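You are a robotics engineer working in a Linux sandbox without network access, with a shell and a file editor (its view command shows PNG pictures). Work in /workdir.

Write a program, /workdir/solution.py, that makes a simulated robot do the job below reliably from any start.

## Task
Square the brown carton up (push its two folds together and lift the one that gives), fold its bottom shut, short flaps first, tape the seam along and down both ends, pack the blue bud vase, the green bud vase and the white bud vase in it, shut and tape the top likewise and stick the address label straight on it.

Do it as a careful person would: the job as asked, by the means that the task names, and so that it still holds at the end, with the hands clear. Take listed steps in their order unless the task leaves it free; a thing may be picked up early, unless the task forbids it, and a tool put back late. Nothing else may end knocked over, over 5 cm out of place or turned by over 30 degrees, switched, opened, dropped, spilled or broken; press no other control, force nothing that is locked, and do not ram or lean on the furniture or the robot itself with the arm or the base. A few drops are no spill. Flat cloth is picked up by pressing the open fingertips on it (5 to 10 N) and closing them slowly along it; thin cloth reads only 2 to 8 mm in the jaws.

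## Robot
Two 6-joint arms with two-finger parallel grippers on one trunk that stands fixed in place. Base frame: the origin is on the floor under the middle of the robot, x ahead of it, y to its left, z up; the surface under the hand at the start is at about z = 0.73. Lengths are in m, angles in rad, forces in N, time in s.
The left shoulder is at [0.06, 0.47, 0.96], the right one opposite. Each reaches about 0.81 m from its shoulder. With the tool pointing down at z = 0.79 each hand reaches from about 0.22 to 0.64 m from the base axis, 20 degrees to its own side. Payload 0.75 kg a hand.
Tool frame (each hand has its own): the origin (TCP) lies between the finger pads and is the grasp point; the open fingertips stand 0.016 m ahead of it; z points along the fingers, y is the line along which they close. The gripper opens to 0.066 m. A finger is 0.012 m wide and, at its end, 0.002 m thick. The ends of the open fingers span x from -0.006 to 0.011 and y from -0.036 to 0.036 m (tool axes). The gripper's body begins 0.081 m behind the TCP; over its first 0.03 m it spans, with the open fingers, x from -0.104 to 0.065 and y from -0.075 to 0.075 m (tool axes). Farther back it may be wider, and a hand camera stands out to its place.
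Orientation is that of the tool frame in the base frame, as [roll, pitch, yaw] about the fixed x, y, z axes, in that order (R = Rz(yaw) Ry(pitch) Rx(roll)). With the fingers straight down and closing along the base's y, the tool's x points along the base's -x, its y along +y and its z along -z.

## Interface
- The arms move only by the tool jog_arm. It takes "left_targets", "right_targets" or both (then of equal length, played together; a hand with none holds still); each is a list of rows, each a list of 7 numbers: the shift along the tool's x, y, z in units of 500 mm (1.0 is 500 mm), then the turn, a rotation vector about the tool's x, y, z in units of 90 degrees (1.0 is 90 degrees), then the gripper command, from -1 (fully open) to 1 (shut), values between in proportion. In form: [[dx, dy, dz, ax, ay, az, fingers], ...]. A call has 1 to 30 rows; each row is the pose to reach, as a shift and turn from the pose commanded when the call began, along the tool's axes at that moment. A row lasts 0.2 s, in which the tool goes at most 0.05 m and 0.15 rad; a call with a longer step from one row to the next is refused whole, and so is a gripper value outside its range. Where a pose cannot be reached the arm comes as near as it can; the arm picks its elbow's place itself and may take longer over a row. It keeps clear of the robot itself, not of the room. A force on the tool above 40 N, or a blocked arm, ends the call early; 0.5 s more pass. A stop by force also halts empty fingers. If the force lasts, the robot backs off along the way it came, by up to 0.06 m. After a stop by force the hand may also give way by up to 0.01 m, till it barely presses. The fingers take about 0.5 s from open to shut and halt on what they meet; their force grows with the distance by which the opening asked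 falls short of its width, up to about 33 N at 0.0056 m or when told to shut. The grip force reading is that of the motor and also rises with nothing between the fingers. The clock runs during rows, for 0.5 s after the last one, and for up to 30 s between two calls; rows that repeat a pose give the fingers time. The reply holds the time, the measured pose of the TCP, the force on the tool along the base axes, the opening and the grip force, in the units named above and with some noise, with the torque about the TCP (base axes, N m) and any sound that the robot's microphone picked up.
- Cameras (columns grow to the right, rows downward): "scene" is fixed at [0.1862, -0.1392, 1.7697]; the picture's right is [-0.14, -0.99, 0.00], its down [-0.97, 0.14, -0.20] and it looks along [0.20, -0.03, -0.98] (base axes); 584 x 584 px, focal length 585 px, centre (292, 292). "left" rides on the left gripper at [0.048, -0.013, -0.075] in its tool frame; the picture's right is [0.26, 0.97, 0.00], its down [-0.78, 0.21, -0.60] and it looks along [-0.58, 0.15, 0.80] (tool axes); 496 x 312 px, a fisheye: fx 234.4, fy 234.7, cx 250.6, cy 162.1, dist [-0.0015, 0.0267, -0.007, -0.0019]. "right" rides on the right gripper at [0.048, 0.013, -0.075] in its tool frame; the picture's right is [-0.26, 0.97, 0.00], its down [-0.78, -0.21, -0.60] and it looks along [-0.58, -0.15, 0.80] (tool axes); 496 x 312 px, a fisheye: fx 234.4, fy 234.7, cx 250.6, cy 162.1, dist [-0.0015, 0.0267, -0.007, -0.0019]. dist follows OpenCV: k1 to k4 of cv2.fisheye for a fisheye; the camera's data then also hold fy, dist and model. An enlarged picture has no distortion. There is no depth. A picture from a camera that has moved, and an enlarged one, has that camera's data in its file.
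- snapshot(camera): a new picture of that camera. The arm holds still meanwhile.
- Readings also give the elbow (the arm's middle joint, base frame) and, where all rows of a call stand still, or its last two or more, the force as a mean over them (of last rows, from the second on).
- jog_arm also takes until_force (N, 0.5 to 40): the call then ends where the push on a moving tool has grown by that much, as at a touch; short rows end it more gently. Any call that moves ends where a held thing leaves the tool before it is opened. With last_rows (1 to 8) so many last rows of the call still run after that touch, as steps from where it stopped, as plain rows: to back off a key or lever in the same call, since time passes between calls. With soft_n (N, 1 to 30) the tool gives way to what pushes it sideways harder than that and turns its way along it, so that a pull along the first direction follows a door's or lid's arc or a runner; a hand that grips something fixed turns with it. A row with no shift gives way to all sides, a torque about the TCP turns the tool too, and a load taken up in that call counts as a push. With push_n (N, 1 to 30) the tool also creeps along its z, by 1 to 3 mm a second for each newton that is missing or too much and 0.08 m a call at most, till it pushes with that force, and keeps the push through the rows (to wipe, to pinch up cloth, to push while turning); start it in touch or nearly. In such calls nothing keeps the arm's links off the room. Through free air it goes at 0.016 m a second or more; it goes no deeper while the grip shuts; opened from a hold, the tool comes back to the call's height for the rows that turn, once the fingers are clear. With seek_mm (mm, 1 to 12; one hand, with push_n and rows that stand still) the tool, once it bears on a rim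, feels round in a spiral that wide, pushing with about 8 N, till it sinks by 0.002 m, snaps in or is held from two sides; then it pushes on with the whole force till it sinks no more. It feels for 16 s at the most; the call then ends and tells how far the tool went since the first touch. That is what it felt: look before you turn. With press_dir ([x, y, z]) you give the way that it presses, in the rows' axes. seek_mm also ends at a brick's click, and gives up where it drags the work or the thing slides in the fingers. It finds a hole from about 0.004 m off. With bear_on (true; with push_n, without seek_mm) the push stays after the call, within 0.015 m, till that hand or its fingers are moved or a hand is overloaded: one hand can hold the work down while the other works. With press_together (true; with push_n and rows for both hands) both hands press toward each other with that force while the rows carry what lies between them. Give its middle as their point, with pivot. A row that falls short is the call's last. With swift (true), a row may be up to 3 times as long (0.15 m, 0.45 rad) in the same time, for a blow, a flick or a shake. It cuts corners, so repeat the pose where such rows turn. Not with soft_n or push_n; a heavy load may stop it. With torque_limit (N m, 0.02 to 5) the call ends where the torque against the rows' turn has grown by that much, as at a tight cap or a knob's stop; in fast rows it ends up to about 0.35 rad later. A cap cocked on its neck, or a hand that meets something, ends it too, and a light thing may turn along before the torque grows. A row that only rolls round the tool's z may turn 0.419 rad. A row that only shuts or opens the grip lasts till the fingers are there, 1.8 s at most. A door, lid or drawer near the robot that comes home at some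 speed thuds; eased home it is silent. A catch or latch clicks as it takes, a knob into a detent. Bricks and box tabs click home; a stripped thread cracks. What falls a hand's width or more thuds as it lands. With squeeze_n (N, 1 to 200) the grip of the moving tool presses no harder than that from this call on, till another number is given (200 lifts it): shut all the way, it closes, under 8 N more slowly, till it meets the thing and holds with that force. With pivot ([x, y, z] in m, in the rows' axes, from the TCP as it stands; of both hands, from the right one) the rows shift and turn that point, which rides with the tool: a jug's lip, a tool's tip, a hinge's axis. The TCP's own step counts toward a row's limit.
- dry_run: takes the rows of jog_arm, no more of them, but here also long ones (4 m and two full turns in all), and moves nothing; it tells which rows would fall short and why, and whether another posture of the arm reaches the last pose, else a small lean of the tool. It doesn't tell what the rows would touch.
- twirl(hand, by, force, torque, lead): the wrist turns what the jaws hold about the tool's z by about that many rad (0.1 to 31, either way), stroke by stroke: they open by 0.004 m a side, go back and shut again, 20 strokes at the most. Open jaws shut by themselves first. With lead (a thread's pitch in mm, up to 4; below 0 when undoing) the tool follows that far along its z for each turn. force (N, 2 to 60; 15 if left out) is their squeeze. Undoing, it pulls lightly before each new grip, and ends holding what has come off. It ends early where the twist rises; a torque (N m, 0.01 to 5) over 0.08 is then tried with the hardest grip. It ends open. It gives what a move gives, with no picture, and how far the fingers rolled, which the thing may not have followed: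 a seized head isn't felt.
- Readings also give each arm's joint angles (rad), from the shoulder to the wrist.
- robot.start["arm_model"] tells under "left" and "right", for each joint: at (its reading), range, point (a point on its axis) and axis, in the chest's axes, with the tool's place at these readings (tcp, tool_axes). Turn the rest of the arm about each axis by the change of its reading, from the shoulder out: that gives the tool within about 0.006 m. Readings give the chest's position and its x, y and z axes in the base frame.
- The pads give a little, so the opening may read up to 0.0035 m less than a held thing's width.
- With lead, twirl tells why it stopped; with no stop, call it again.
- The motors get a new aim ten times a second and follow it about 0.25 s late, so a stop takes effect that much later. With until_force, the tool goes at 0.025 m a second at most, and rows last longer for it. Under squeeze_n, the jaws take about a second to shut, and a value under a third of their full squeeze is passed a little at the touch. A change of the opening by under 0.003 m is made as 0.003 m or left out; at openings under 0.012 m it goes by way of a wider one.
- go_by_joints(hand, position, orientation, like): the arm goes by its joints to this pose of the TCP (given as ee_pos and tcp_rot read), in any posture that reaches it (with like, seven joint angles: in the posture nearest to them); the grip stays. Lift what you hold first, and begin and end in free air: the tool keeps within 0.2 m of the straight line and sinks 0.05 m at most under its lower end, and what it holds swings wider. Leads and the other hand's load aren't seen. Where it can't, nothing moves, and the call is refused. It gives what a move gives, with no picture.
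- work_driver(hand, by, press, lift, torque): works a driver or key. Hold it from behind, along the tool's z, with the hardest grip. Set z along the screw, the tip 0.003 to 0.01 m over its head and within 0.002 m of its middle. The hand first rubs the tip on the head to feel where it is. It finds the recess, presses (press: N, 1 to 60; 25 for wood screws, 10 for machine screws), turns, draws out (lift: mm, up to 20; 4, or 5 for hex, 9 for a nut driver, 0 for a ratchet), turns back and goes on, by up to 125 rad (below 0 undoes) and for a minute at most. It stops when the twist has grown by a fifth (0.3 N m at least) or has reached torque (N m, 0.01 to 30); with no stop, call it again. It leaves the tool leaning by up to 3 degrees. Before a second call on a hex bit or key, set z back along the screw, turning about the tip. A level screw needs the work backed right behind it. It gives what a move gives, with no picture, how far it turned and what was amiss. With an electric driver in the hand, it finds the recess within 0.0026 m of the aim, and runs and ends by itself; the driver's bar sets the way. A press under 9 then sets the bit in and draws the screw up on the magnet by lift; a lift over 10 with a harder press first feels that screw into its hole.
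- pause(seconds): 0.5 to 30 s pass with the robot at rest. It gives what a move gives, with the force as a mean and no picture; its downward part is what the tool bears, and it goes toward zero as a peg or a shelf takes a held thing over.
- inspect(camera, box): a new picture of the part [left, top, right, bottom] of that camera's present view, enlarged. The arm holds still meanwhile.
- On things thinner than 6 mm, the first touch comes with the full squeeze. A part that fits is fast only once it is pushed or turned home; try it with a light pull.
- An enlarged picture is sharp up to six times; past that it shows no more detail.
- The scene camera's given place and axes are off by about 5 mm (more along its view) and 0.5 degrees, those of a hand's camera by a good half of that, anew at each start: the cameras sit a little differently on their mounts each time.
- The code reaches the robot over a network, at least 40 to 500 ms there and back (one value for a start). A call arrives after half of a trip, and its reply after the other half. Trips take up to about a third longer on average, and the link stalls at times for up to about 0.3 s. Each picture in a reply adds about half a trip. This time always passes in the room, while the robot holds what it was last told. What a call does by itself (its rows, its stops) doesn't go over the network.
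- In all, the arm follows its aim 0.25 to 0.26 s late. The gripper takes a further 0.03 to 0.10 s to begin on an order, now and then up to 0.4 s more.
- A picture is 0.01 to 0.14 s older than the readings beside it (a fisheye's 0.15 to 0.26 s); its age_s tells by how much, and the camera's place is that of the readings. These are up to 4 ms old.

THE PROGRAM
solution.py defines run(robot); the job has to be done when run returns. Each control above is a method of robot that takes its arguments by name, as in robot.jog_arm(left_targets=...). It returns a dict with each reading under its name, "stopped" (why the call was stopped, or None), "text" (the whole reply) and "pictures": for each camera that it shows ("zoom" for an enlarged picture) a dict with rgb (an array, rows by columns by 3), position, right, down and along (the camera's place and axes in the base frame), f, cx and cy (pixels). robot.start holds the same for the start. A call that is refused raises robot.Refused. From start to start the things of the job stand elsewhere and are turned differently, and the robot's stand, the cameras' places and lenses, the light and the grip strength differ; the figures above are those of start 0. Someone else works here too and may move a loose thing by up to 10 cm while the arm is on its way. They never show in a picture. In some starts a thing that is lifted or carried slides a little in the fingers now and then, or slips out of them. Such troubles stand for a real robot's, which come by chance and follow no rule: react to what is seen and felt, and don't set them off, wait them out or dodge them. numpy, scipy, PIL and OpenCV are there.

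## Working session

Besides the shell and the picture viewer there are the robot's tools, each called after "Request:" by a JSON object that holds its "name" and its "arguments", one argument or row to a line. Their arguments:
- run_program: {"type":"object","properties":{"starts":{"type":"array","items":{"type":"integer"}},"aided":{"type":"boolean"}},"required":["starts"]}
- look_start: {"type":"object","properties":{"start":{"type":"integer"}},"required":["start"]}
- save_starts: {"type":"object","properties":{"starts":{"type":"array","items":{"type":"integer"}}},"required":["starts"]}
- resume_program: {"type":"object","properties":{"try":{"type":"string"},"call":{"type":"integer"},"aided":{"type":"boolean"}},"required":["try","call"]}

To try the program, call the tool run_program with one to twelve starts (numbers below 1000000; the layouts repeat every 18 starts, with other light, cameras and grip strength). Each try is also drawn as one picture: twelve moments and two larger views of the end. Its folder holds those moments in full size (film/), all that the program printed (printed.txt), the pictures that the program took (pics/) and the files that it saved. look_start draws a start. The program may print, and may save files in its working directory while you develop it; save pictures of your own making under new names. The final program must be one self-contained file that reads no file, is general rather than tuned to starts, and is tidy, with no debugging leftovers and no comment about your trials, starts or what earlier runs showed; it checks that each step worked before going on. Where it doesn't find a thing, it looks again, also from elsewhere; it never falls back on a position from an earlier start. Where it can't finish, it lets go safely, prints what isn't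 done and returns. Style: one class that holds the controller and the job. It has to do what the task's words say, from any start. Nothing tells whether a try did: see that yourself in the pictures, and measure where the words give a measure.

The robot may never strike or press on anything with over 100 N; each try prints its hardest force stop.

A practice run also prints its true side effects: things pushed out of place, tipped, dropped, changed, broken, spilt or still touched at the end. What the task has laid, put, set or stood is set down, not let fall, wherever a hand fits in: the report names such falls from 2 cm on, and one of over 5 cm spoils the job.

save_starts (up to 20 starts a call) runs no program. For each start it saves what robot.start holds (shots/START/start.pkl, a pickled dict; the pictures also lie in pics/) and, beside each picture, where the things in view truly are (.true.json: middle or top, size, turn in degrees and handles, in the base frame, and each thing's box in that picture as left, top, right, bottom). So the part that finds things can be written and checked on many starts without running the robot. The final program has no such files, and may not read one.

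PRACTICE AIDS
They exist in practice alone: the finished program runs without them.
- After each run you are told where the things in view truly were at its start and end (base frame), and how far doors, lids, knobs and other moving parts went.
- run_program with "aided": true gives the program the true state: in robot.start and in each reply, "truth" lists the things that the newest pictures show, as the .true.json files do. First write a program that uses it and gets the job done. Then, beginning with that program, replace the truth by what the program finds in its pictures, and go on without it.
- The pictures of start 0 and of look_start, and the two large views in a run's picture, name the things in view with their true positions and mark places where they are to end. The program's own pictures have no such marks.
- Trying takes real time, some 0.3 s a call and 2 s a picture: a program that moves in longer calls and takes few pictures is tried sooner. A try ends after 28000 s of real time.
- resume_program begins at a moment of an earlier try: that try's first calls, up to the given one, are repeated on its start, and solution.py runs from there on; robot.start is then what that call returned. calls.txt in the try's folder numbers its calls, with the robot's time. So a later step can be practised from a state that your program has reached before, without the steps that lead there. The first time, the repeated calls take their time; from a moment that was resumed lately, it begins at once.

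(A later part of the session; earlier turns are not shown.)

```bash
cd /workdir/src; cat 8_stages.py
```

```text
    # ------------------------------------------------------------ squaring the carton

    def survey(self):
        self.measure_flat(6)
        self.find_vases(COLOURS)
        self.find_label()
        self.park('left')
        self.find_gun()
        self.blocks.pop('unknown', None)
        self.board_home = self.board[:2]
        self.edge = min(np.vstack(flat_shape(self.tube[:3]) + board_shape(self.board))[:, 0].min(), 0.295)

    def make_room(self):
        """Where the vases crowd the carton, slides their board a little to the left; never out of its place."""
        def left_to_go():
            return BOARD_SLIDE - norm(self.board[:2] - self.board_home)

        flat = skewed(self.tube, FLAT_SKEW)[:3]
        margin = plan_squaring(flat, self.obstacles(['carton']))[1]
        if left_to_go() < 0.01 or margin > 0.018:
            return
        vases = [block for colour in COLOURS for block in self.blocks[colour]]
        push, gained = plan_push(flat, self.board, left_to_go(), self.obstacles(('carton', 'board', *COLOURS)), vases)
        self.note('room', margin, push, gained)  # dev
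        allowance = 0.01
        for _ in range(2 if gained > margin + 0.002 else 0):
            way = pushing_way(self.board, push[0], left_to_go() - allowance, *push[1:])
            heading = self.board[2]
            self.reach('right', way, WIDE)
            self.settle(0.015, right=way[1])
            self.settle(0.01, right=way[2])
            self.glide(0.005, right=way[3])
            self.glide(0.01, right=way[4:])
            self.park('right')
            self.find_vases(COLOURS)
            self.park('left')
            self.board[2] = heading + wrap(2 * (self.board[2] - heading)) / 2
            self.note('slid', self.board[:2] - self.board_home, (self.board[2] - heading) / DEG)  # dev
            if left_to_go() < 0.005 or abs(self.board[2] - heading) > 15 * DEG:
                return
            allowance = max(allowance - left_to_go(), -0.005)

    def drag_flat(self):
        """Slides the flat carton to where both hands have room to square it."""
        for tries in range(6):
            flat, blocks = skewed(self.tube, FLAT_SKEW)[:3], self.obstacles(['carton'])
            site, margin = plan_squaring(flat, blocks)
            self.note('margin', min(squaring_margins(flat, flat, blocks)), margin)  # dev
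            if min(squaring_margins(flat, flat, blocks)) > min(margin - 0.003 - 0.0015 * tries, 0.015):
                return
            top = 2 * HALF_W * np.sin(self.tube[3])
            self.reach('right', [dragging(flat, top + 0.065), dragging(flat, 0), dragging(site, 0)], WIDE)
            self.settle(0.015, right=dragging(flat, top + 0.03))
            if self.lies_still():
                self.settle(0.01, right=dragging(flat, top + 0.015))
                self.glide(0.004, right=[dragging(flat, 0.0095), (dragging(flat, 0.0095), -6 * Z)])
                self.glide(0.009, right=dragging_way(flat, site))
                self.glide(0.01, right=[dragging(site, 0.0095), dragging(site, top + 0.06)])
                self.note_tube(skewed(site, self.tube[3]))
            self.measure_tube()
            self.note('dragged', flat * [1000, 1000, 1 / DEG], site * [1000, 1000, 1 / DEG], (self.tube[:3] - site) * [1000, 1000, 1 / DEG])  # dev
        raise Trouble('the flat carton could not be brought within reach')

    def open_carton(self):
        """Pushes the two folds together, lifts the right one and bends the carton past square, since it springs back."""
        G, skew, blocks = floor_frame(self.tube), min(self.tube[3] / DEG, 86), self.obstacles(['carton'])
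        roll = max((-90, 90), key=lambda each: leeway('left', backstop_way(G, each), 0, blocks))
        left, right = G, G

        def hands(stop, lift):
            return dict(left=left @ backstop(roll, *stop), right=right @ lifter(*lift))

        def arc(*span):
            angles = np.maximum(np.linspace(*span), skew)
            return dict(left=carry(left, [holding(roll, a) for a in angles]),
                        right=carry(right, [(raising(a), raising_push(a)) for a in angles]))

        def tips():
            return tip_of(self.at('left'), 0.002), tip_of(self.at('right'), 0.002, -WIDE / 2)

        self.reach('left', backstop_way(G, roll), 0)
        self.reach('right', [G @ T for T in [lifter(0.242, 0.1)] + OPENING_POSES], WIDE)
        self.settle(0.015, **hands((-0.112, 0.04), (0.242, 0.04)))
        if not self.lies_still():
            raise Trouble('the flat carton has been moved')
        self.settle(0.015, **hands((-0.112, 0.015), (0.242, 0.015)))
        self.glide(0.005, **hands((-0.112, -0.004), (0.242, -0.004)))
        left, right = (level(*G[:2, 3], tip[2], self.tube[2]) for tip in tips())
        u, _, height = tip_of(raising(skew), 0.002, -WIDE / 2)
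        self.settle(0.01, **hands((-0.115, 0.03), (u + 0.027, height + 0.02)))
        self.settle(0.005, **hands((-0.113, 0.015), (u + 0.022, height + 0.01)))
        self.settle(0.004, **hands((-0.109, 0.0035), (u + 0.012, height + 0.001)))
        self.glide(0.004, **hands((-0.1015, 0.002), (u, height)))
        self.note('touch', apply(inverse(left), tips()[0]), apply(inverse(right), tips()[1]))  # dev
        self.lifted = True
        self.glide(0.004, **arc(2, 2, 1))
        self.glide(0.006, **arc(4, 36, 9))
        self.note('36', apply(inverse(left), tips()[0]), apply(inverse(right), tips()[1]), norm(np.subtract(*tips())))  # dev
        if skew < 30 and abs(norm(np.subtract(*tips())) - 0.315) > 0.009:
            self.glide(0.006, **arc(32, 2, 6))
            self.glide(0.01, **hands((-0.112, 0.004), (0.242, 0.01)))
            raise Trouble('the fold did not give')
        self.glide(0.01, **arc(42, 90, 11))
        self.note_tube(skewed(self.tube, np.pi / 2))
        self.glide(right=carry(right, [(T, raising_push(90)) for T in (raising(90, 87), bending(90))]))
        self.glide(0.02, left=[left @ backstop(roll, *spot) for spot in ((-0.113, 0.035, 46), (-0.13, 0.11, 50), (-0.26, 0.17))])
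        self.glide(0.01, right=carry(right, [(bending(a), raising_push(a)) for a in range(95, 136, 5)]))
        self.wait(25)
        self.glide(0.01, right=[(right @ bending(a), -Z * (a - 85) / 6) for a in range(130, 89, -5)] + [right @ bending(90, 0.05)])

    def pinch_flap(self, side):
        self.fingers(side, 0)
        self.note('pinch', self.opening[side])  # dev
        if not 0.0012 < self.opening[side] < 0.01:
            self.fingers(side, WIDE)
            raise Trouble('the flap is not in the fingers')

    def stand_carton(self):
        """Takes the lying carton by the upper flap on the robot's side and stands it on its other end."""
        def merit(hold):
            way = standing_way(self.tube, standing(self.site, self.upright), *hold)
            return (min(leeway('right', filled(way), 0, self.obstacles(['carton'])), 0.025) - 0.0002 * abs(hold[1])
                    + min(leeway('right', way[:4], WIDE, self.blocks['robot']), 0.036) - 0.0004 * hold[2])

        hold = max(itertools.product((-90, 90), (0, 10, -10, 18, -18), (30, 38)), key=merit)
        self.note('hold', hold)  # dev
        way = standing_way(self.tube, standing(self.site, self.upright), *hold)
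        self.reach('right', way, WIDE)
        if not self.lies_still():
            raise Trouble('the lying carton has been moved')
        self.settle(right=way[1])
        self.glide(0.012, right=way[2:4])
        self.pinch_flap('right')
        self.glide(0.02, right=way[4:7])
        self.fingers('right', 0.033)
        self.note_box(self.site, 0, 0)
        self.glide(right=way[7])

    # ------------------------------------------------------------ shutting the flaps

    def bring(self, waypoints, opening=0):
        """Brings both hands to the start of their ways in the carton's frame, coming from above. Gives that frame."""
        frame = standing(self.box, self.upright)
        for side, way in waypoints.items():
            self.reach(side, [above(side, frame @ split(way[0])[0], 0.06)] + carry(frame, way), opening)
        self.settle(0.02, **{side: above(side, frame @ split(way[0])[0], 0.03) for side, way in waypoints.items()})
        frame = self.follow_box()
        self.settle(0.01, **{side: carry(frame, [split(way[0])[0]]) for side, way in waypoints.items()})
        return frame

    def both(self, frame, step, waypoint, *spans):
        """Glides both hands through a waypoint function's values for each of the arguments in spans."""
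        self.glide(step, **{side: carry(frame, [waypoint(side, *np.atleast_1d(each)) for each in spans]) for side in SIDES})

    def lift_off(self, *sides, height=0.07):
        self.glide(**{side: shifted(self.goal(side), height * Z) for side in sides or SIDES})

    def spread_flaps(self):
        """Bends the long flaps outward, since the short ones cannot pass them where they lean in."""
        leans = {'left': self.box[4 + BACK] / DEG, 'right': self.box[4 + FRONT] / DEG}
        frame = self.bring({side: [spreading(side, leans[side] + 18), spreading(side, -28)] for side in SIDES}, STRADDLE)
        self.glide(0.006, **{side: carry(frame, [spreading(side, leans[side])]) for side in SIDES})
        self.both(frame, 0.006, spreading, -14, -28)
        self.rep('spread')  # dev
        self.wait(6)
        self.both(frame, 0.008, spreading, -14, 9)
        self.lift_off()
        self.note_box(self.box, 0, -7)

    def tuck(self, frame, flap):
        """Bends a short flap far down with one finger; the other one, outside the wall, keeps the carton from sliding."""
        self.glide(grips={'right': 0.052}, right=carry(frame, [tucking(flap, 0.07, -0.055, 0, 0.052)]))
        self.settle(0.01, right=carry(frame, [tucking(flap, 0.067, -0.035, 0, 0.052)]))
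        self.glide(0.006, right=carry(frame, [tucking(flap, 0.066, 0, 3, 0.052), tucking(flap, 0.066, 0.008, 5, 0.052)]))
        self.glide(0.005, {'right': 0.04}, right=carry(frame, [tucking(flap, 0.066, 0.033, 7, 0.04)]))
        self.rep('tuck')  # dev
        self.wait(20)
        self.glide(0.006, {'right': 0.06}, right=carry(frame, [tucking(flap, 0.054, 0.012, 2, 0.06)]))
        self.glide(0.015, right=carry(frame, [tucking(flap, 0.054, -0.055, 0, 0.06)]))

    def fold_short_flaps(self):
        """Folds both short flaps in together, then bends each far down, so that it springs back only to level."""
        frame = self.bring({side: WORK_POSES[side][side == 'left'] for side in SIDES})
        self.both(frame, 0.008, folding_short, *np.linspace(0, 103, 12))
        self.rep('short')  # dev
        self.wait(4)
        self.glide(0.01, right=carry(frame, [folding_short('right', a)[0] for a in (85, 70, 55, 40)]))
        self.tuck(frame, FAR)
        self.glide(0.01, left=carry(frame, [folding_short('left', a)[0] for a in (85, 70, 55, 40)]))
        self.glide(left=shifted(self.goal('left'), frame[:3, :3] @ [0.1, -0.03, 0.05]))
        self.tuck(self.follow_box([70, self.box[4 + FRONT] / DEG, 86, self.box[4 + BACK] / DEG]), NEAR)
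        self.lift_off('right')
        self.note_box(self.box, 88, -5)

    def fold_long_flaps(self):
        """Folds both long flaps in together and leaves the left hand holding them down."""
        start = min(self.box[4 + FRONT], self.box[4 + BACK], 0) / DEG
        frame = self.bring({side: [folding_long(side, start, 0.015), folding_long(side, 90)] for side in SIDES})
        self.both(frame, 0.008, folding_long, *np.linspace(start, 90, 11))
        self.rep('long')  # dev
        self.wait(6)
        self.glide(left=carry(frame, [holding_down(0, 0, 8), holding_down(0, -10, 8)]))
        self.glide(0.004, {'left': TWO_TIPS}, left=carry(frame, [holding_down(TWO_TIPS, -10, 8)]))
        self.glide(left=carry(frame, [holding_down(TWO_TIPS, 0, 10)]))
        self.rep('two')  # dev
        self.glide(left=carry(frame, [holding_down(TWO_TIPS, 0, 18)]), right=carry(frame, [folding_long('right', 90)[0]]))
        self.glide(right=shifted(self.goal('right'), frame[:3, :3] @ [0, 0.05, 0.07]))
        self.rep('held')  # dev
        self.note_box(self.box, 90, 90)

    # ------------------------------------------------------------ taping

    def hold_gun(self, grasp):
        self.hold('right', 'gun', 0.4, [-0.11, 0.04, 0], GUN_POINTS, grasp)

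    @property
    def grasp(self):
        return self.load['right'].grasp

    def gun_way(self, place, grasp):
        """Postures from above the lying gun down to its handle. The hand may come a little askew, for its wrist's sake."""
        ways = []
        for skew in np.array([0, 4, -4, 8, -8]) * DEG:
            T = level(*place[:2], GUN_Z, place[2]) @ grasp
            T[:3, :3] = spin(2, skew) @ T[:3, :3]
            qs = easiest('right', [raised(T, height) for height in (0.12, 0.08, 0.04, 0)])
            ways += [] if qs is None else [(min(ease(qs), 0.1) - 0.2 * abs(skew), qs)]
        if not ways:
            raise Trouble('the tape gun is out of reach')
        return max(ways, key=lambda way: way[0])[1]

    def take_gun(self):
        for _ in range(3):
            self.find_gun()
            qs = self.gun_way(self.gun, GUN_GRASP)
            self.travel('right', qs[0], GUN_OPENING)
            self.note('gun q', qs[0], qs[-1], ease(qs))  # dev
            self.settle(0.02, right=forward('right', qs[2]))
            gun, share, hits = refine(self.true(self.snapshot('right')), 'red', gun_shape, self.gun, [0.005, 0.005, 0.03], (0.008, 0.004))
            self.note('gun near', (gun - self.gun) * [1000, 1000, 1 / DEG], share, hits)  # dev
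            if share > 0.5 and hits > 8:
                break
            self.glide(right=forward('right', qs[0]))
        else:
            raise Trouble('the tape gun does not keep still')
        self.settle(0.01, right=forward('right', qs[3]))
        self.fingers('right', 0)
        self.note('handle', self.opening['right'], self.robot.last['right_grasp_force'])  # dev
        self.hold_gun(GUN_GRASP)
        self.gun_home = self.gun if self.gun_home is None else self.gun_home
        self.glide(0.012, right=forward('right', qs[0]))
        self.measure_grasp()

    def put_gun(self):
        """Lays the gun back. Where it has tipped in the fingers, its nose lands first and the table tips it back."""
        qs = self.gun_way(self.gun_home, pose(self.grasp[:3, 3], GUN_GRASP[:3, :3]))
        high, near, _, down = forward('right', qs)
        self.travel('right', qs[0])
        self.settle(0.02, right=near)
        self.glide(0.005, right=[down, (down, -3 * Z)])
        self.rep('laid')  # dev
        self.let_go('right', GUN_OPENING)
        self.gun, self.gun_home, self.blocks['gun'] = self.gun_home, None, gun_blocks(self.gun_home)
        self.glide(right=high)

    def measure_grasp(self):
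        """Finds with the hand's camera how the gun sits in the fingers."""
        view, hand, within = self.true(self.snapshot('right')), self.at('right'), inverse(self.grasp)
< truncated lines 269-344 >
...self.box, self.upright)
        leg = grid([-SIGN[side] * (HALF_L + CARD)], [0], LONG_H - np.linspace(0.008, 0.03, 8))
        views = self.tour(side, apply(frame, leg[4]), 0.2, 3, (55, 70, 85, 100), -SIGN[side] * frame[:3, 0])
        views = self.legs(views, frame, side)  # dev
        taped = any(np.mean(norm(self.tape_contrasts(view, leg)).min(axis=0) > 0.07) > 0.85 for view in views)
        self.park(side)
        return taped

    def tape_is_on(self):
        return self.seam_is_taped() and all(map(self.end_is_taped, SIDES))

    def tape_seam(self):
        """Runs the gun up the far wall, along the seam and down the near wall, while the left hand holds the carton."""
        frame = self.follow_box()
        self.reach('right', [frame @ T @ self.grasp for T in TAPE_WAY])
        self.measure_grasp()
        self.start_tape()
        height = self.roll_tape(ROLLER_UP - 0.001, [(-0.09, 85), (-0.05, 85), (-0.01, 85)])
        self.measure_grasp()
        self.glide(left=carry(frame, [holding_down(TWO_TIPS, 0, 0, 0.025)]))
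        self.glide(0.02, {'left': 0.016}, left=carry(frame, [holding_aside(-0.053, 0.025)]))
        self.glide(0.008, left=carry(frame, [holding_aside(-0.053), holding_aside(-0.053, 0, 12)]))
        self.rep('aside')  # dev
        height = self.roll_tape(height, [(0.022, 82), (0.054, 70), (0.083, 59)])
        self.measure_grasp()
        self.run_gun(0.006, (0.095, height, 55, 2, 3), (0.1, height + 0.008, 50), (ROLLER_OUT + 0.02, height + 0.004, 40))
        self.glide(0.008, left=carry(frame, [holding_aside(*spot) for spot in ((-0.053,), (-0.053, 0.015), (-0.028, 0.015), (-0.028,))]))
        self.glide(left=carry(frame, [holding_aside(-0.028, 0, 17), holding_aside(-0.028, 0, 17, 2)]))
        self.rep('in')  # dev
        self.end_tape()
        self.rep('ended')  # dev
        self.glide(left=carry(frame, [holding_aside(-0.028), holding_aside(-0.03, 0.02), holding_aside(-0.15, 0.08)]))
        self.glide(right=carry(frame, [gun_at(0.12, 0.06, 70, 0.03) @ self.grasp]))
        self.measure_grasp()

    # ------------------------------------------------------------ moving the standing carton

    def clamp(self, y, z, site):
        """Clamps the carton by its end walls and slides it to a site. Gives its frame there."""
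        frame = self.bring({side: [clamping(side, y, z, 0.014), clamping(side, y, z)] for side in SIDES})
        self.both(frame, 0.004, clamping, (y, z), (y, z, 0, CLAMP))
        frames = [standing(place, self.upright) for place in np.linspace(self.box[:3], site, 6)]
        self.glide(0.008, **{side: [carry(each, [clamping(side, y, z, 0, CLAMP)])[0] for each in frames] for side in SIDES})
        self.box[:3] = site
        self.note_carton(box_shape(self.box, self.upright), self.box)
        return frames[-1]

    def tow(self):
        """Draws the carton to its site by a long flap, with whichever hand reaches it best."""
        def margins(hold):
            yield 0.02 - 0.0002 * abs(hold[3]) if abs(self.box[4 + hold[1]]) < 25 * DEG else -1
            yield leeway(hold[0], towing_way(self.box, self.site, self.upright, *hold[1:]), WIDE, self.obstacles(['carton']))

        (side, *hold), margin = best_of(itertools.product(SIDES, (FRONT, BACK), (-90, 90), (0, 18, -18)), margins)
        self.note('tow', side, hold, margin)  # dev
        if margin > -0.005:
            way = towing_way(self.box, self.site, self.upright, *hold)
            self.reach(side, way, WIDE)
            self.settle(0.012, **{side: way[1]})
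            self.pinch_flap(side)
            self.glide(0.01, **{side: way[2:-1]})
            self.fingers(side, 0.033)
            self.glide(**{side: way[-1]})
            self.box[:3] = self.site
            self.find_box()

    def strayed(self, distance, degrees):
        return norm(self.box[:2] - self.site[:2]) > distance or abs(self.box[2] - self.site[2]) > degrees * DEG

    def place_box(self):
        """Measures the standing carton and brings it back to its site where it has strayed from it."""
        self.find_box()
        if self.strayed(0.04, 15):
            self.tow()
        if self.strayed(0.012, 5):
            z = 0.005 if self.upright else -0.022
            self.both(self.clamp(0, z, self.site), 0.012, clamping, (0, z), (0, z, 0.02), (0, z + 0.1, 0.025))
            self.find_box()

    def lay_down(self):
        """Lifts the carton by two spots near its front wall, so that it turns between the fingertips onto its back wall."""
        frame = self.clamp(0.043, -0.005, self.site)
        self.both(frame, 0.005, clamping, (0.03, 0.028, 0, CLAMP), (0.005, 0.044, 0, CLAMP))
        self.wait(1)
        self.both(frame, 0.005, clamping, (-0.005, 0.035, 0, CLAMP), (-0.027, 0, 0, CLAMP))
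        self.both(frame, 0.008, clamping, (-0.027, 0), (-0.027, 0, 0.02), (-0.02, 0.08, 0.025))
        self.upright = True
        self.note_tube(laid(self.site))

    # ------------------------------------------------------------ packing

    def look_at_vase(self, side, colour):
        """Measures a vase with the camera of the hand that is about to take it."""
        foot = vase_below(*self.true(self.snapshot(side)), self.vases[colour])
        if foot is None:
            raise Trouble(f'the {colour} vase has been moved')
        self.note('vase', colour, (foot - self.vases[colour]) * 1000)  # dev
        self.note_vase(colour, foot)

    def take_vase(self, side, colour, heading, pitch):
        def hand(back):
            return vase_frame(self.vases[colour], heading) @ on_neck(pitch, back)

        self.reach(side, [hand(0.06), hand(0)], NECK_OPENING)
        self.look_at_vase(side, colour)
        self.settle(0.012, **{side: hand(0.027)})
        self.look_at_vase(side, colour)
        self.settle(0.006, **{side: [hand(0.018), hand(0)]})
        self.fingers(side, 0, 20)
        self.note('neck', self.opening[side])  # dev
        self.hold(side, colour, 0.1, 0.03 * Z, VASE_POINTS, on_neck(pitch))
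        self.glide(0.01, **{side: raised(hand(0), 0.035)})
        self.check_vase(side)

    def check_vase(self, side):
        if not 0.016 < self.opening[side] < 0.026:
            self.let_go(side, NECK_OPENING)
            raise Trouble('a vase is not in the fingers')

    def set_vase_down(self, side, foot):
        colour, grasp = self.load[side].name, self.load[side].grasp
        pitch = -np.arcsin(grasp[2, 2]) / DEG
        down = vase_frame(foot, best_hold(side, foot, (pitch,), self.obstacles())[0][0]) @ grasp
        self.reach(side, [raised(down, 0.035), down])
        self.check_vase(side)
        self.settle(0.01, **{side: raised(down, 0.012)})
        self.glide(0.004, **{side: raised(down, -0.002)})
        self.let_go(side, NECK_OPENING)
        self.lift_off(side)
        self.note_vase(colour, foot)

    def relay(self, colour, pitches):
        """Has the left hand bring a vase within the right one's reach."""
        foot, blocks = self.vases[colour], self.obstacles([colour])
        (heading, pitch), _ = best_hold('left', foot, (80, 70, 60), blocks)
        spot, margin = plan_relay(foot, pitch, pitches, self.blocks['board'][0], self.edge, blocks)
        self.note('relay', spot, margin)  # dev
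        if margin < 0:
            raise Trouble(f'there is no room to hand the {colour} vase on')
        self.take_vase('left', colour, heading, pitch)
        self.set_vase_down('left', spot)
        self.park('left')

    def pack_vase(self, colour):
        slot = SLOTS[COLOURS.index(colour)]
        (heading, pitch), margin = best_hold('right', self.vases[colour], slot[2], self.obstacles([colour]))
        if margin < 0.01:
            self.relay(colour, slot[2])
            (heading, pitch), _ = best_hold('right', self.vases[colour], slot[2], self.obstacles([colour]))
        self.take_vase('right', colour, heading, pitch)

        def way(skew):
            return [standing(self.box, True) @ T @ on_neck(pitch) for T in packing_way(slot, skew)]

        skew = max((0, -5, 5, -10, 10), key=lambda each: min(ease(easiest('right', way(each))), 0.15) - 0.002 * abs(each))
        self.reach('right', way(skew))
        self.check_vase('right')
        self.follow_box()
        self.settle(0.012, right=way(skew)[1:3])
        self.glide(0.005, right=way(skew)[3:])
        self.rep('down')  # dev
        self.let_go('right', 0.036)
        self.glide(0.01, right=[raised(way(skew)[-1], 0.02), shifted(way(skew)[2], -0.01 * standing(self.box, True)[:3, 0] * np.sign(slot[0][0]))])
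        self.lift_off('right', height=0.08)

    def is_packed(self, colour):
        """Looks down into the carton for a patch of a vase's glaze."""
        frame = standing(self.box, True)
        spots = apply(frame, grid(np.arange(-0.08, 0.081, 0.005), np.arange(-0.045, 0.046, 0.005), [0]))
        for view in self.tour('right', frame[:3, 3], 0.27, 3, (65, 80, 95, 110), cone=16):
            view = self.true(view)[0]
            glaze = np.nan_to_num(sample(view['maps'][colour], project(view, spots[:, None] + 0.014 * RING)))
            self.note('packed', colour, [round(float(np.nan_to_num(sample(view['maps'][c], project(view, spots[:, None] + 0.014 * RING))).mean(axis=1).max()), 2) for c in COLOURS])  # dev
            if glaze.mean(axis=1).max() > 0.55:
                return True
        return False

    # ------------------------------------------------------------ the label

    def label_hold(self):
        """The skew with which the left hand takes the label and the pitch with which it lays it on."""
        def margins(hold):
            yield 0.02 - 0.0001 * sum(hold) + 0.0036
            yield leeway('left', carry(level(*self.label[:2], LABEL_Z, self.label[2]), peeling_way(hold[0])), LABEL_OPENING,
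                         self.obstacles(['feeder']) + [TABLE_BLOCK])
            yield leeway('left', carry(standing(self.box, True) @ LABEL_PLACE, sticking_way(*hold)), 0, self.obstacles(['carton']))

        return best_of(itertools.product((0, 15, 30, 45), (36, 48)), margins)[0]

    def take_label(self):
        """Pinches the end that stands out from the feeder and peels the label off."""
        self.find_label()
        self.peeling = self.label_hold()
        way = [level(*self.label[:2], LABEL_Z, self.label[2]) @ T for T in peeling_way(self.peeling[0])]
        self.reach('left', way, LABEL_OPENING)
        views = self.true(self.snapshot('left'), self.zoom([*self.label[:2], LABEL_Z], 0.12))
        now, share, _ = refine(views, 'paper', label_shape, self.label, [0.01, 0.01, 0.05], (0.01, 0.005, 0.003))
        self.note('label near', self.peeling, (now - self.label) * [1000, 1000, 1 / DEG], share)  # dev
        if share < 0.25 or norm(now[:2] - self.label[:2]) > 0.007:
            raise Trouble('the label has been moved')
        self.settle(0.01, left=way[1])
        self.glide(0.002, {'left': 0}, left=way[2])
        self.fingers('left', 0)
        self.glide(0.006, left=way[3:])
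        self.hold('left', 'label', 0, 0 * Z, held_label_shape([LABEL_HALF[0], 0, 0, 35 * DEG, 0])[0], on_label(self.peeling[0], 28, 35))

    def put_label_back(self):
        way = [level(*self.label[:2], LABEL_Z, self.label[2]) @ T for T in peeling_way(self.peeling[0])[::-1]]
        self.reach('left', way)
        self.glide(0.006, left=way[1:4])
        self.let_go('left', LABEL_OPENING)
        self.glide(0.006, left=way[4:])
        self.park('left')

    def aim_label(self, place, lean):
        """Where to bring the label that hangs over its place, given how the cameras see it sit in the fingers."""
        def fit(views):
            found, share, _ = refine(views, 'paper', held_label_shape, guess, [0.01, 0.01, 0.1, 0.1, 0.003], (0.015, 0.008, 0.004, 0.003))
            self.note('label', (found - guess) * [1000, 1000, 1 / DEG, 1 / DEG, 1000], share)  # dev
            return found if share > 0.4 else None

        end = apply(place, LABEL_HALF * X)
        found = guess = [*end[:2], bearing(place[:3, 0]), lean * DEG, end[2] + 0.01]
        with suppress(*[Trouble] * self.retrying):
            found = self.search('the held label', end, 0.12, self.tour('right', end, 0.2, 3, (50, 65), unit(place[:3, 0] + Z)), fit)
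        return level(*end, guess[2]) @ inverse(level(*found[:2], end[2], found[2])) @ place

    def lay_label(self):
        """Lays the label down on the carton and has the right hand pin it while the left one lets go."""
        skew, pitch = self.peeling
        self.reach('left', carry(standing(self.box, True) @ LABEL_PLACE, sticking_way(skew, pitch)))
        place = self.follow_box() @ LABEL_PLACE
        self.settle(0.01, left=place @ on_label(skew, pitch, pitch + 7, 0, 0.01))
        way = self.aim_label(place, pitch + 7) @ np.array(sticking_way(skew, pitch))
        self.reach('right', carry(place, [pressing(0.13, 0, 0.06), pressing(-0.04, 0)]), 0)
        self.settle(0.02, right=place @ pressing(0.04, 0, 0.05)[0])
        self.settle(0.004, left=raised(way[1], 0.01))
        self.glide(0.004, left=list(way[1:5]))
        self.press(place, [(0.036, 0), (0.01, 0)])
        self.glide(0.01, right=carry(place, [pressing(0.01, 0, 0.006), pressing(0.01, 0), pressing(0.01, 0, 0, 7)]))
        self.let_go('left', 0.008)
        self.glide(0.004, left=way[5])
        self.glide(left=raised(shifted(way[5], -0.04 * way[5][:3, 2]), 0.04))
        self.glide(0.01, right=carry(place, [pressing(0.01, 0), pressing(0.01, 0, 0.03)]))
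        self.park('left')

    def smooth_label(self):
        place = standing(self.box, True) @ LABEL_PLACE
        if norm(tip_of(self.goal('right')) - place[:3, 3]) > 0.05:
            self.reach('right', carry(place, [pressing(0, 0, 0.04), pressing(-0.04, 0), pressing(0.04, 0)]), 0)
        self.press(place, itertools.product((-0.024, -0.043, 0, 0.022, 0.043), (0, -0.021, 0.021)))
        self.lift_off('right')

    def label_turn(self):
        """By how much the label on the carton is turned from the seam; None if it is not seen there."""
        place = standing(self.box, True) @ LABEL_PLACE
        views = [*self.tour('left', place[:3, 3], 0.25, 1, (55, 70), cone=40)]
        self.park()
        views.append(self.zoom(place[:3, 3], 0.14))
        shape, guess = partial(label_shape, height=place[2, 3]), [*place[:2, 3], self.box[2]]
        start, score = seek(self.true(*views), 'paper', shape, guess, 0.025, np.arange(-20, 21, 4) * DEG, 0.003)
        found, share, _ = refine(self.true(*views), 'paper', shape, start, [0.02, 0.02, 0.1], (0.004, 0.003))
        self.note('label on', (found - guess) * [1000, 1000, 1 / DEG], score, share)  # dev
        return abs(found[2] - self.box[2]) if score > 0.18 and share > 0.4 else None

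    def press(self, frame, spots):
        for x, y in spots:
            self.glide(0.012, right=carry(frame, [pressing(x, y, 0.012), pressing(x, y), pressing(x, y, 0, 7), pressing(x, y, 0, 7),
                                                  pressing(x, y), pressing(x, y, 0.012)]))
```

```bash
cd /workdir/src; sed -n 262,348p 8_stages.py; grep -n "LEG_\|TAPE_WAY\|ROLLER_" 1_base.py 2_models.py 5_moves.py; cat x/wlib.py x/w11.py
```

```text
        self.let_go('right', GUN_OPENING)
        self.gun, self.gun_home, self.blocks['gun'] = self.gun_home, None, gun_blocks(self.gun_home)
        self.glide(right=high)

    def measure_grasp(self):
        """Finds with the hand's camera how the gun sits in the fingers."""
        view, hand, within = self.true(self.snapshot('right')), self.at('right'), inverse(self.grasp)
        slip, share, _ = refine(view, 'red', lambda p: placed(hand @ twist(p) @ within, GUN_RED), np.zeros(6),
                                [0.01, 0.002, 0.01, 0.04, 0.2, 0.12], (0.02, 0.012, 0.006, 0.003))
        self.note('slip', slip[:3] * 1000, slip[3:] / DEG, share)  # dev
        if share < 0.5 or not 0.017 < self.opening['right'] < 0.028:
            raise Trouble('the tape gun is not in the fingers as it should be')
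        self.hold_gun(self.grasp @ inverse(twist(slip)))

    def run_gun(self, step, *spots):
        """Leads the roller through spots: x, height and the handle's angle, then the push along the seam and down."""
        frame, self.heard = standing(self.box, self.upright), []
        waypoints = [(gun_at(*spot[:3]) @ self.grasp, np.array([spot[3], 0, -spot[4]]) if spot[3:] else NO_PUSH) for spot in spots]
        self.glide(step, right=carry(frame, waypoints))
        self.note('gun', np.array(spots[-1]), (inverse(frame) @ self.at('right') @ inverse(self.grasp))[:3, 3] - LONG_H * Z, self.heard)  # dev
        return ' '.join(self.heard)

    def dab(self, end, degrees, heights):
        """Dabs the roller on an end wall, harder at each of the heights, till the roll is heard to unwind.

        It does so briskly, as the gun would yield in the fingers to a slow push."""
        for k, height in enumerate(heights):
            clear = (end * (ROLLER_OUT + 0.024), height, degrees)
            self.run_gun(0.012, clear)
            pressed = (end * (ROLLER_OUT - min(0.004 + 0.003 * k, 0.014)), height, degrees, -end * 4.5, 0)
            heard = self.run_gun(0.045, pressed, pressed, clear)
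            self.measure_grasp()
            if 'rip' in heard:
                return True
        return False

    def start_tape(self):
        """Sticks the tape's end on the far wall and takes the roller up over the edge."""
        clear = -ROLLER_OUT - 0.024
        self.run_gun(0.02, (clear, 0, 115))
        self.glide(left=(self.goal('left'), -23 * Z))
        if not self.dab(-1, 120, LEG_ENDS):
            raise Trouble('the tape did not stick to the wall')
        self.dab(-1, 124, LEG_TOPS)
        self.glide(left=(self.goal('left'), -18 * Z))
        self.run_gun(0.008, (clear + 0.008, ROLLER_UP + 0.013, 110), (-0.09, ROLLER_UP + 0.011, 88), (-0.09, ROLLER_UP + 0.003, 85))

    def roll_tape(self, height, stretch):
        """Rolls lightly along the top and presses at each place, which also tells how high the top is. Gives that height."""
        for x, degrees in stretch:
            for force in (6, 8, 10):
                heard = self.run_gun(0.008, (x, height, degrees, 2, 3), (x, height, degrees, (6 - force) / np.tan(degrees * DEG), force))
                roller = inverse(standing(self.box, self.upright)) @ self.at('right') @ inverse(self.grasp)
                height = np.clip(roller[2, 3] - LONG_H + 0.0005, ROLLER_UP - 0.009, ROLLER_UP + 0.009)
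                heard += self.run_gun(0.008, (x, height, degrees, 2, 3))
                if 'snap' in heard:
                    raise Trouble('the tape has torn')
                if 'rip' in heard:
                    break
        return height

    def end_tape(self):
        """Sticks the tape down the near wall and tears it off."""
        self.dab(1, 23, LEG_TOPS)
        self.dab(1, 25, LEG_ENDS[3:] * 2)
        self.dab(1, 28, LEG_ENDS[:2] * 2)
        self.run_gun(0.012, (0.19, 0.0365, 45))

    def tape_contrasts(self, view, spots):
        """How the colour at spots on the carton's middle line differs from that of the card on either side."""
        view, frame = self.true(view)[0], standing(self.box, self.upright)
        middle, *sides = (np.log(colours_at(view, apply(frame, spots + y * Y))) for y in (0.012, -0.04, 0.04))
        return middle - np.array(sides)

    def seam_is_taped(self):
        self.park()
        view = self.zoom(standing(self.box, self.upright)[:3, 3], 0.16)
        redder = self.tape_contrasts(view, grid(np.linspace(-0.092, 0.092, 30), [0], [LONG_H])) @ [1, 0, -1]
        return np.mean(redder.min(axis=0) > 0.15) > 0.85

    def end_is_taped(self, side):
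        """Looks with a hand at the end wall on its side, where the tape may show only by its gloss."""
        frame = standing(self.box, self.upright)
        leg = grid([-SIGN[side] * (HALF_L + CARD)], [0], LONG_H - np.linspace(0.008, 0.03, 8))
        views = self.tour(side, apply(frame, leg[4]), 0.2, 3, (55, 70, 85, 100), -SIGN[side] * frame[:3, 0])
        views = self.legs(views, frame, side)  # dev
        taped = any(np.mean(norm(self.tape_contrasts(view, leg)).min(axis=0) > 0.07) > 0.85 for view in views)
5_moves.py:272:ROLLER_OUT, ROLLER_UP = HALF_L + CARD + 0.012, CARD / 2 + 0.012
5_moves.py:274:LEG_ENDS, LEG_TOPS = (-0.042, -0.04, -0.034, -0.03, -0.027, -0.024), (-0.012, -0.012, -0.015, -0.009, -0.012)
5_moves.py:283:TAPE_WAY = [gun_at(-0.135, 0.05, 100, 0.06), gun_at(-0.14, LEG_ENDS[0], 122), gun_at(-0.1, 0.014, 85), gun_at(-0.04, 0.014, 85),
5_moves.py:284:            gun_at(0.02, 0.014, 83), gun_at(0.06, 0.014, 70), gun_at(0.1, 0.014, 55), gun_at(0.14, LEG_ENDS[0], 28)]
def probe(J,tag):
    J.zoom(standing(J.box,J.upright)[:3,3]+0.08*Z,0.3)
    B=true_box(J.robot.things); F=standing(J.box,J.upright)
    G0=J.at('right')@inverse(J.grasp); G=true_gun(J.robot.things,G0)
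    Bs=B@pose(0*Z,spin(0,np.pi*(B[2,2]<0))); Bs=Bs@pose(0*Z,spin(2,np.pi*(Bs[:3,0]@F[:3,0]<0)))
    D=inverse(F)@Bs; r=J.robot.last
    print(' ',tag,'box',np.round(D[:3,3]*1000,1),np.round(rotation_vector(D[:3,:3])/DEG,1),'roller',np.round((apply(inverse(Bs),G[:3,3])-LONG_H*Z)*1000,1),'slip',np.round(rotation_vector((inverse(G0)@G)[:3,:3])/DEG,1),'op %.4f %.0f'%(J.opening['right'],r['right_grasp_force']),
      'L',np.round(apply(inverse(F),tip_of(J.at('left')))*1000)[:2],J.heard)
def probe(J,tag):
    J.zoom(standing(J.box,J.upright)[:3,3]+0.08*Z,0.3)
    B=true_box(J.robot.things); F=standing(J.box,J.upright)
    G0=J.at('right')@inverse(J.grasp); G=true_gun(J.robot.things,G0)
    Bs=B@pose(0*Z,spin(0,np.pi*(B[2,2]<0))); Bs=Bs@pose(0*Z,spin(2,np.pi*(Bs[:3,0]@F[:3,0]<0)))
    D=inverse(F)@Bs; r=J.robot.last
    print(' ',tag,'box',np.round(D[:3,3]*1000,1),np.round(rotation_vector(D[:3,:3])/DEG,1),'roller',np.round((apply(inverse(Bs),G[:3,3])-LONG_H*Z)*1000,1),'slip',np.round(rotation_vector((inverse(G0)@G)[:3,:3])/DEG,1),'op %.4f %.0f'%(J.opening['right'],r['right_grasp_force']),
      'L',np.round(apply(inverse(F),tip_of(J.at('left')))*1000)[:2],J.heard)
STATE='105_start4007/wall'
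def experiment(J):
    run=J.run_gun
    def rg(step,*spots):
        if step<0.04: return run(step,*spots)
        h=run(step,*spots); probe(J,'dab %s'%(np.round(spots[0][:3],3),)); return h
    J.run_gun=rg
    J.reach=lambda *a,**k: None
    J.tape_seam(); del J.reach; J.put_gun(); print(J.tape_is_on())
```

Request:
{"name": "resume_program", "arguments": {
  "try": "118_start4022",
  "call": 760,
  "aided": true
}}

```text
start 4022: the program ran to its end; ended at 1372 s after 123 calls; force stops 0; side effects: parcel back top is still touched; parcel front top is still touched; parcel gun is still touched; picture: runs/119_start4022/film.png
truly, at the start (base frame, m): brown carton middle [0.401, -0.127, 0.732], turned -82.0 degrees; bud vase middle [0.348, 0.215, 0.777], turned 75.0 degrees; brown carton inside top [0.359, -0.133, 0.798], turned -82.0 degrees; bud vase middle [0.331, 0.12, 0.777], turned 75.0 degrees; bud vase middle [0.42, 0.15, 0.777], turned 75.0 degrees; address label middle [0.538, 0.106, 0.805], turned -89.0 degrees; brown carton left bottom flap middle [0.319, -0.103, 0.738], turned to 0.0 degrees (shut 90.0, open 0.0); brown carton front bottom flap middle [0.321, -0.138, 0.732], turned to 0.0 degrees (shut 90.0, open 0.0); vase board middle [0.377, 0.157, 0.736], turned -105.0 degrees; brown carton left wall middle [0.396, -0.092, 0.738], turned to 2.0 degrees (shut 90.0, open 0.0); brown carton back bottom flap middle [0.339, -0.267, 0.74], turned to 0.0 degrees (shut 90.0, open 0.0); brown carton left top flap middle [0.473, -0.081, 0.738], turned to 0.0 degrees (shut 90.0, open 0.0); brown carton front top flap middle [0.482, -0.115, 0.732], turned to 0.0 degrees (shut 90.0, open 0.0); brown carton back wall middle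 [0.42, -0.255, 0.74], turned to 178.0 degrees (shut 90.0, open 0.0); label feeder middle [0.57, 0.106, 0.767], turned -89.0 degrees; brown carton back top flap middle [0.5, -0.244, 0.74], turned to 0.0 degrees (shut 90.0, open 0.0)
truly, at the end (base frame, m): brown carton middle [0.445, -0.116, 0.78], turned -40.0 degrees; bud vase middle [0.398, -0.209, 0.77], turned 2.0 degrees; bud vase middle [0.44, -0.154, 0.77], turned 60.0 degrees; bud vase middle [0.389, -0.158, 0.77], turned -49.0 degrees; address label middle [0.538, 0.106, 0.805], turned -89.0 degrees; brown carton left top flap middle [0.349, -0.124, 0.824], turned to 90.0 degrees (shut 90.0, open 0.0); brown carton front top flap middle [0.423, -0.142, 0.828], turned to 90.4 degrees (shut 90.0, open 0.0); brown carton back top flap middle [0.381, -0.194, 0.828], turned to 90.4 degrees (shut 90.0, open 0.0); red tape gun middle [0.604, -0.342, 0.921], turned 138.0 degrees; brown carton left wall middle [0.324, -0.103, 0.78], turned to 89.5 degrees (shut 90.0, open 0.0); brown carton back wall middle [0.36, -0.22, 0.78], turned to 90.5 degrees (shut 90.0, open 0.0); brown carton right top flap middle [0.455, -0.212, 0.824], turned to 90.0 degrees (shut 90.0, open 0.0); brown carton front bottom flap middle [0.423, -0.142, 0.732], turned to 90.0 degrees (shut 90.0, open 0.0); brown carton right bottom flap middle [0.455, -0.212, 0.735], turned to 89.7 degrees (shut 90.0, open 0.0); brown carton right wall middle [0.48, -0.233, 0.78], turned to 89.5 degrees (shut 90.0, open 0.0); leaflet middle [0.734, -0.25, 0.863], turned -93.0 degrees
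truly, parts that move: brown carton left bottom flap turns from 90 (shut) to 0 (open) degrees: 0 at the start, 0 to 139.3 on the way, 89.7 at the end; brown carton front bottom flap turns from 90 (shut) to 0 (open) degrees: 0 at the start, -27.1 to 90.4 on the way, 90 at the end; brown carton left wall turns from 90 (shut) to 0 (open) degrees: 2 at the start, 2 to 135 on the way, 89.5 at the end; brown carton back bottom flap turns from 90 (shut) to 0 (open) degrees: 0 at the start, -23.8 to 90.4 on the way, 90 at the end; brown carton left top flap turns from 90 (shut) to 0 (open) degrees: 0 at the start, 0 to 138.4 on the way, 90 at the end; brown carton front top flap turns from 90 (shut) to 0 (open) degrees: 0 at the start, -28 to 90.4 on the way, 90.4 at the end; brown carton back wall turns from 90 (shut) to 0 (open) degrees: 178 at the start, 45 to 178 on the way, 90.5 at the end; brown carton back top flap turns from 90 (shut) to 0 (open) degrees: 0 at the start, -22 to 90.4 on the way, 90.4 at the end
end 1371.0 calls 883 real 140 step 12 MB 166
```

```bash
cd /workdir; grep -a "SWEEP\|SW " runs/119_start4022/log.txt | cut -c1-220
```

```text
SWEEP -0.048 ['heard: rip']
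  SW box [-3.9 -1.2  0.2] [-0.  -0.1  0.5] roller [-143.7   -0.6  -46.9] slip [0.1 0.9 0. ] op 0.0218 34 L [44.  6.] ['heard: rip']
SWEEP -0.045 ['heard: snap, rip']
  SW box [-2.4 -1.3  0.2] [-0.  -0.1  0.5] roller [-145.2    0.2  -42.1] slip [-0.2  1.5 -0.1] op 0.0218 33 L [44.  6.] ['heard: snap, rip']
SWEEP -0.042 []
  SW box [-1.2 -1.3  0.2] [-0.  -0.1  0.6] roller [-141.9    0.7  -37.3] slip [-0.6  1.4 -0.3] op 0.0218 33 L [44.  6.] []
SWEEP -0.039 []
  SW box [-1.  -1.4  0.2] [-0.1 -0.1  0.4] roller [-148.2   -1.3  -35. ] slip [-0.4  1.7 -0.2] op 0.0218 33 L [44.  6.] []
SWEEP -0.036 ['heard: rip']
  SW box [-0.  -1.1  0.2] [ 0.  -0.1  0.4] roller [-149.8   -2.2  -35. ] slip [-0.6  1.8  0.3] op 0.0218 33 L [45.  6.] ['heard: rip']
SWEEP -0.033 []
  SW box [ 0.1 -1.3  0.2] [ 0.  -0.   0.5] roller [-147.9   -2.7  -34.1] slip [-0.6  1.8  0.6] op 0.0220 33 L [44.  6.] []
SWEEP -0.030 []
  SW box [ 0.2 -1.4  0.2] [-0.  -0.1  0.6] roller [-151.6   -2.1  -29.2] slip [-0.6  1.8  0.3] op 0.0220 32 L [44.  6.] []
SWEEP -0.027 []
  SW box [ 1.3 -1.1  0.2] [-0.  -0.1  0.3] roller [-146.8   -4.7  -27.3] slip [-1.   1.2 -0.1] op 0.0218 33 L [44.  6.] []
SWEEP -0.024 []
  SW box [ 1.3 -1.1  0.2] [-0.  -0.1  0.3] roller [-150.9   -0.2  -23.8] slip [-0.1  1.2  0. ] op 0.0218 33 L [44.  6.] []
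SWEEP -0.021 []
  SW box [ 1.4 -1.2  0.2] [ 0.  -0.1  0.4] roller [-153.    -0.9  -20.3] slip [0.6 1.4 0. ] op 0.0218 34 L [45.  6.] []
SWEEP -0.018 []
  SW box [ 1.4 -1.2  0.2] [ 0.  -0.1  0.4] roller [-152.5    1.   -16.1] slip [-0.2  0.9 -0.3] op 0.0218 33 L [45.  6.] []
SWEEP -0.015 []
  SW box [ 1.4 -1.2  0.2] [ 0.  -0.1  0.4] roller [-150.6   -1.3  -16.1] slip [-0.   1.2 -0.1] op 0.0218 33 L [45.  6.] []
SWEEP -0.012 ['heard: rip']
  SW box [ 1.6 -1.5  0.2] [-0.  -0.1  0.6] roller [-150.    -0.   -14.1] slip [-0.1  0.8  0.1] op 0.0218 33 L [45.  6.] ['heard: rip']
SWEEP -0.009 []
  SW box [ 1.6 -1.5  0.2] [-0.  -0.1  0.6] roller [-151.8    1.6   -9.9] slip [-0.2  1.   0.2] op 0.0218 33 L [45.  6.] []
SWEEP -0.006 []
  SW box [ 1.7 -1.4  0.2] [-0.  -0.   0.5] roller [-151.8    2.7   -4. ] slip [-0.4  0.7  0.2] op 0.0218 33 L [45.  6.] []
```

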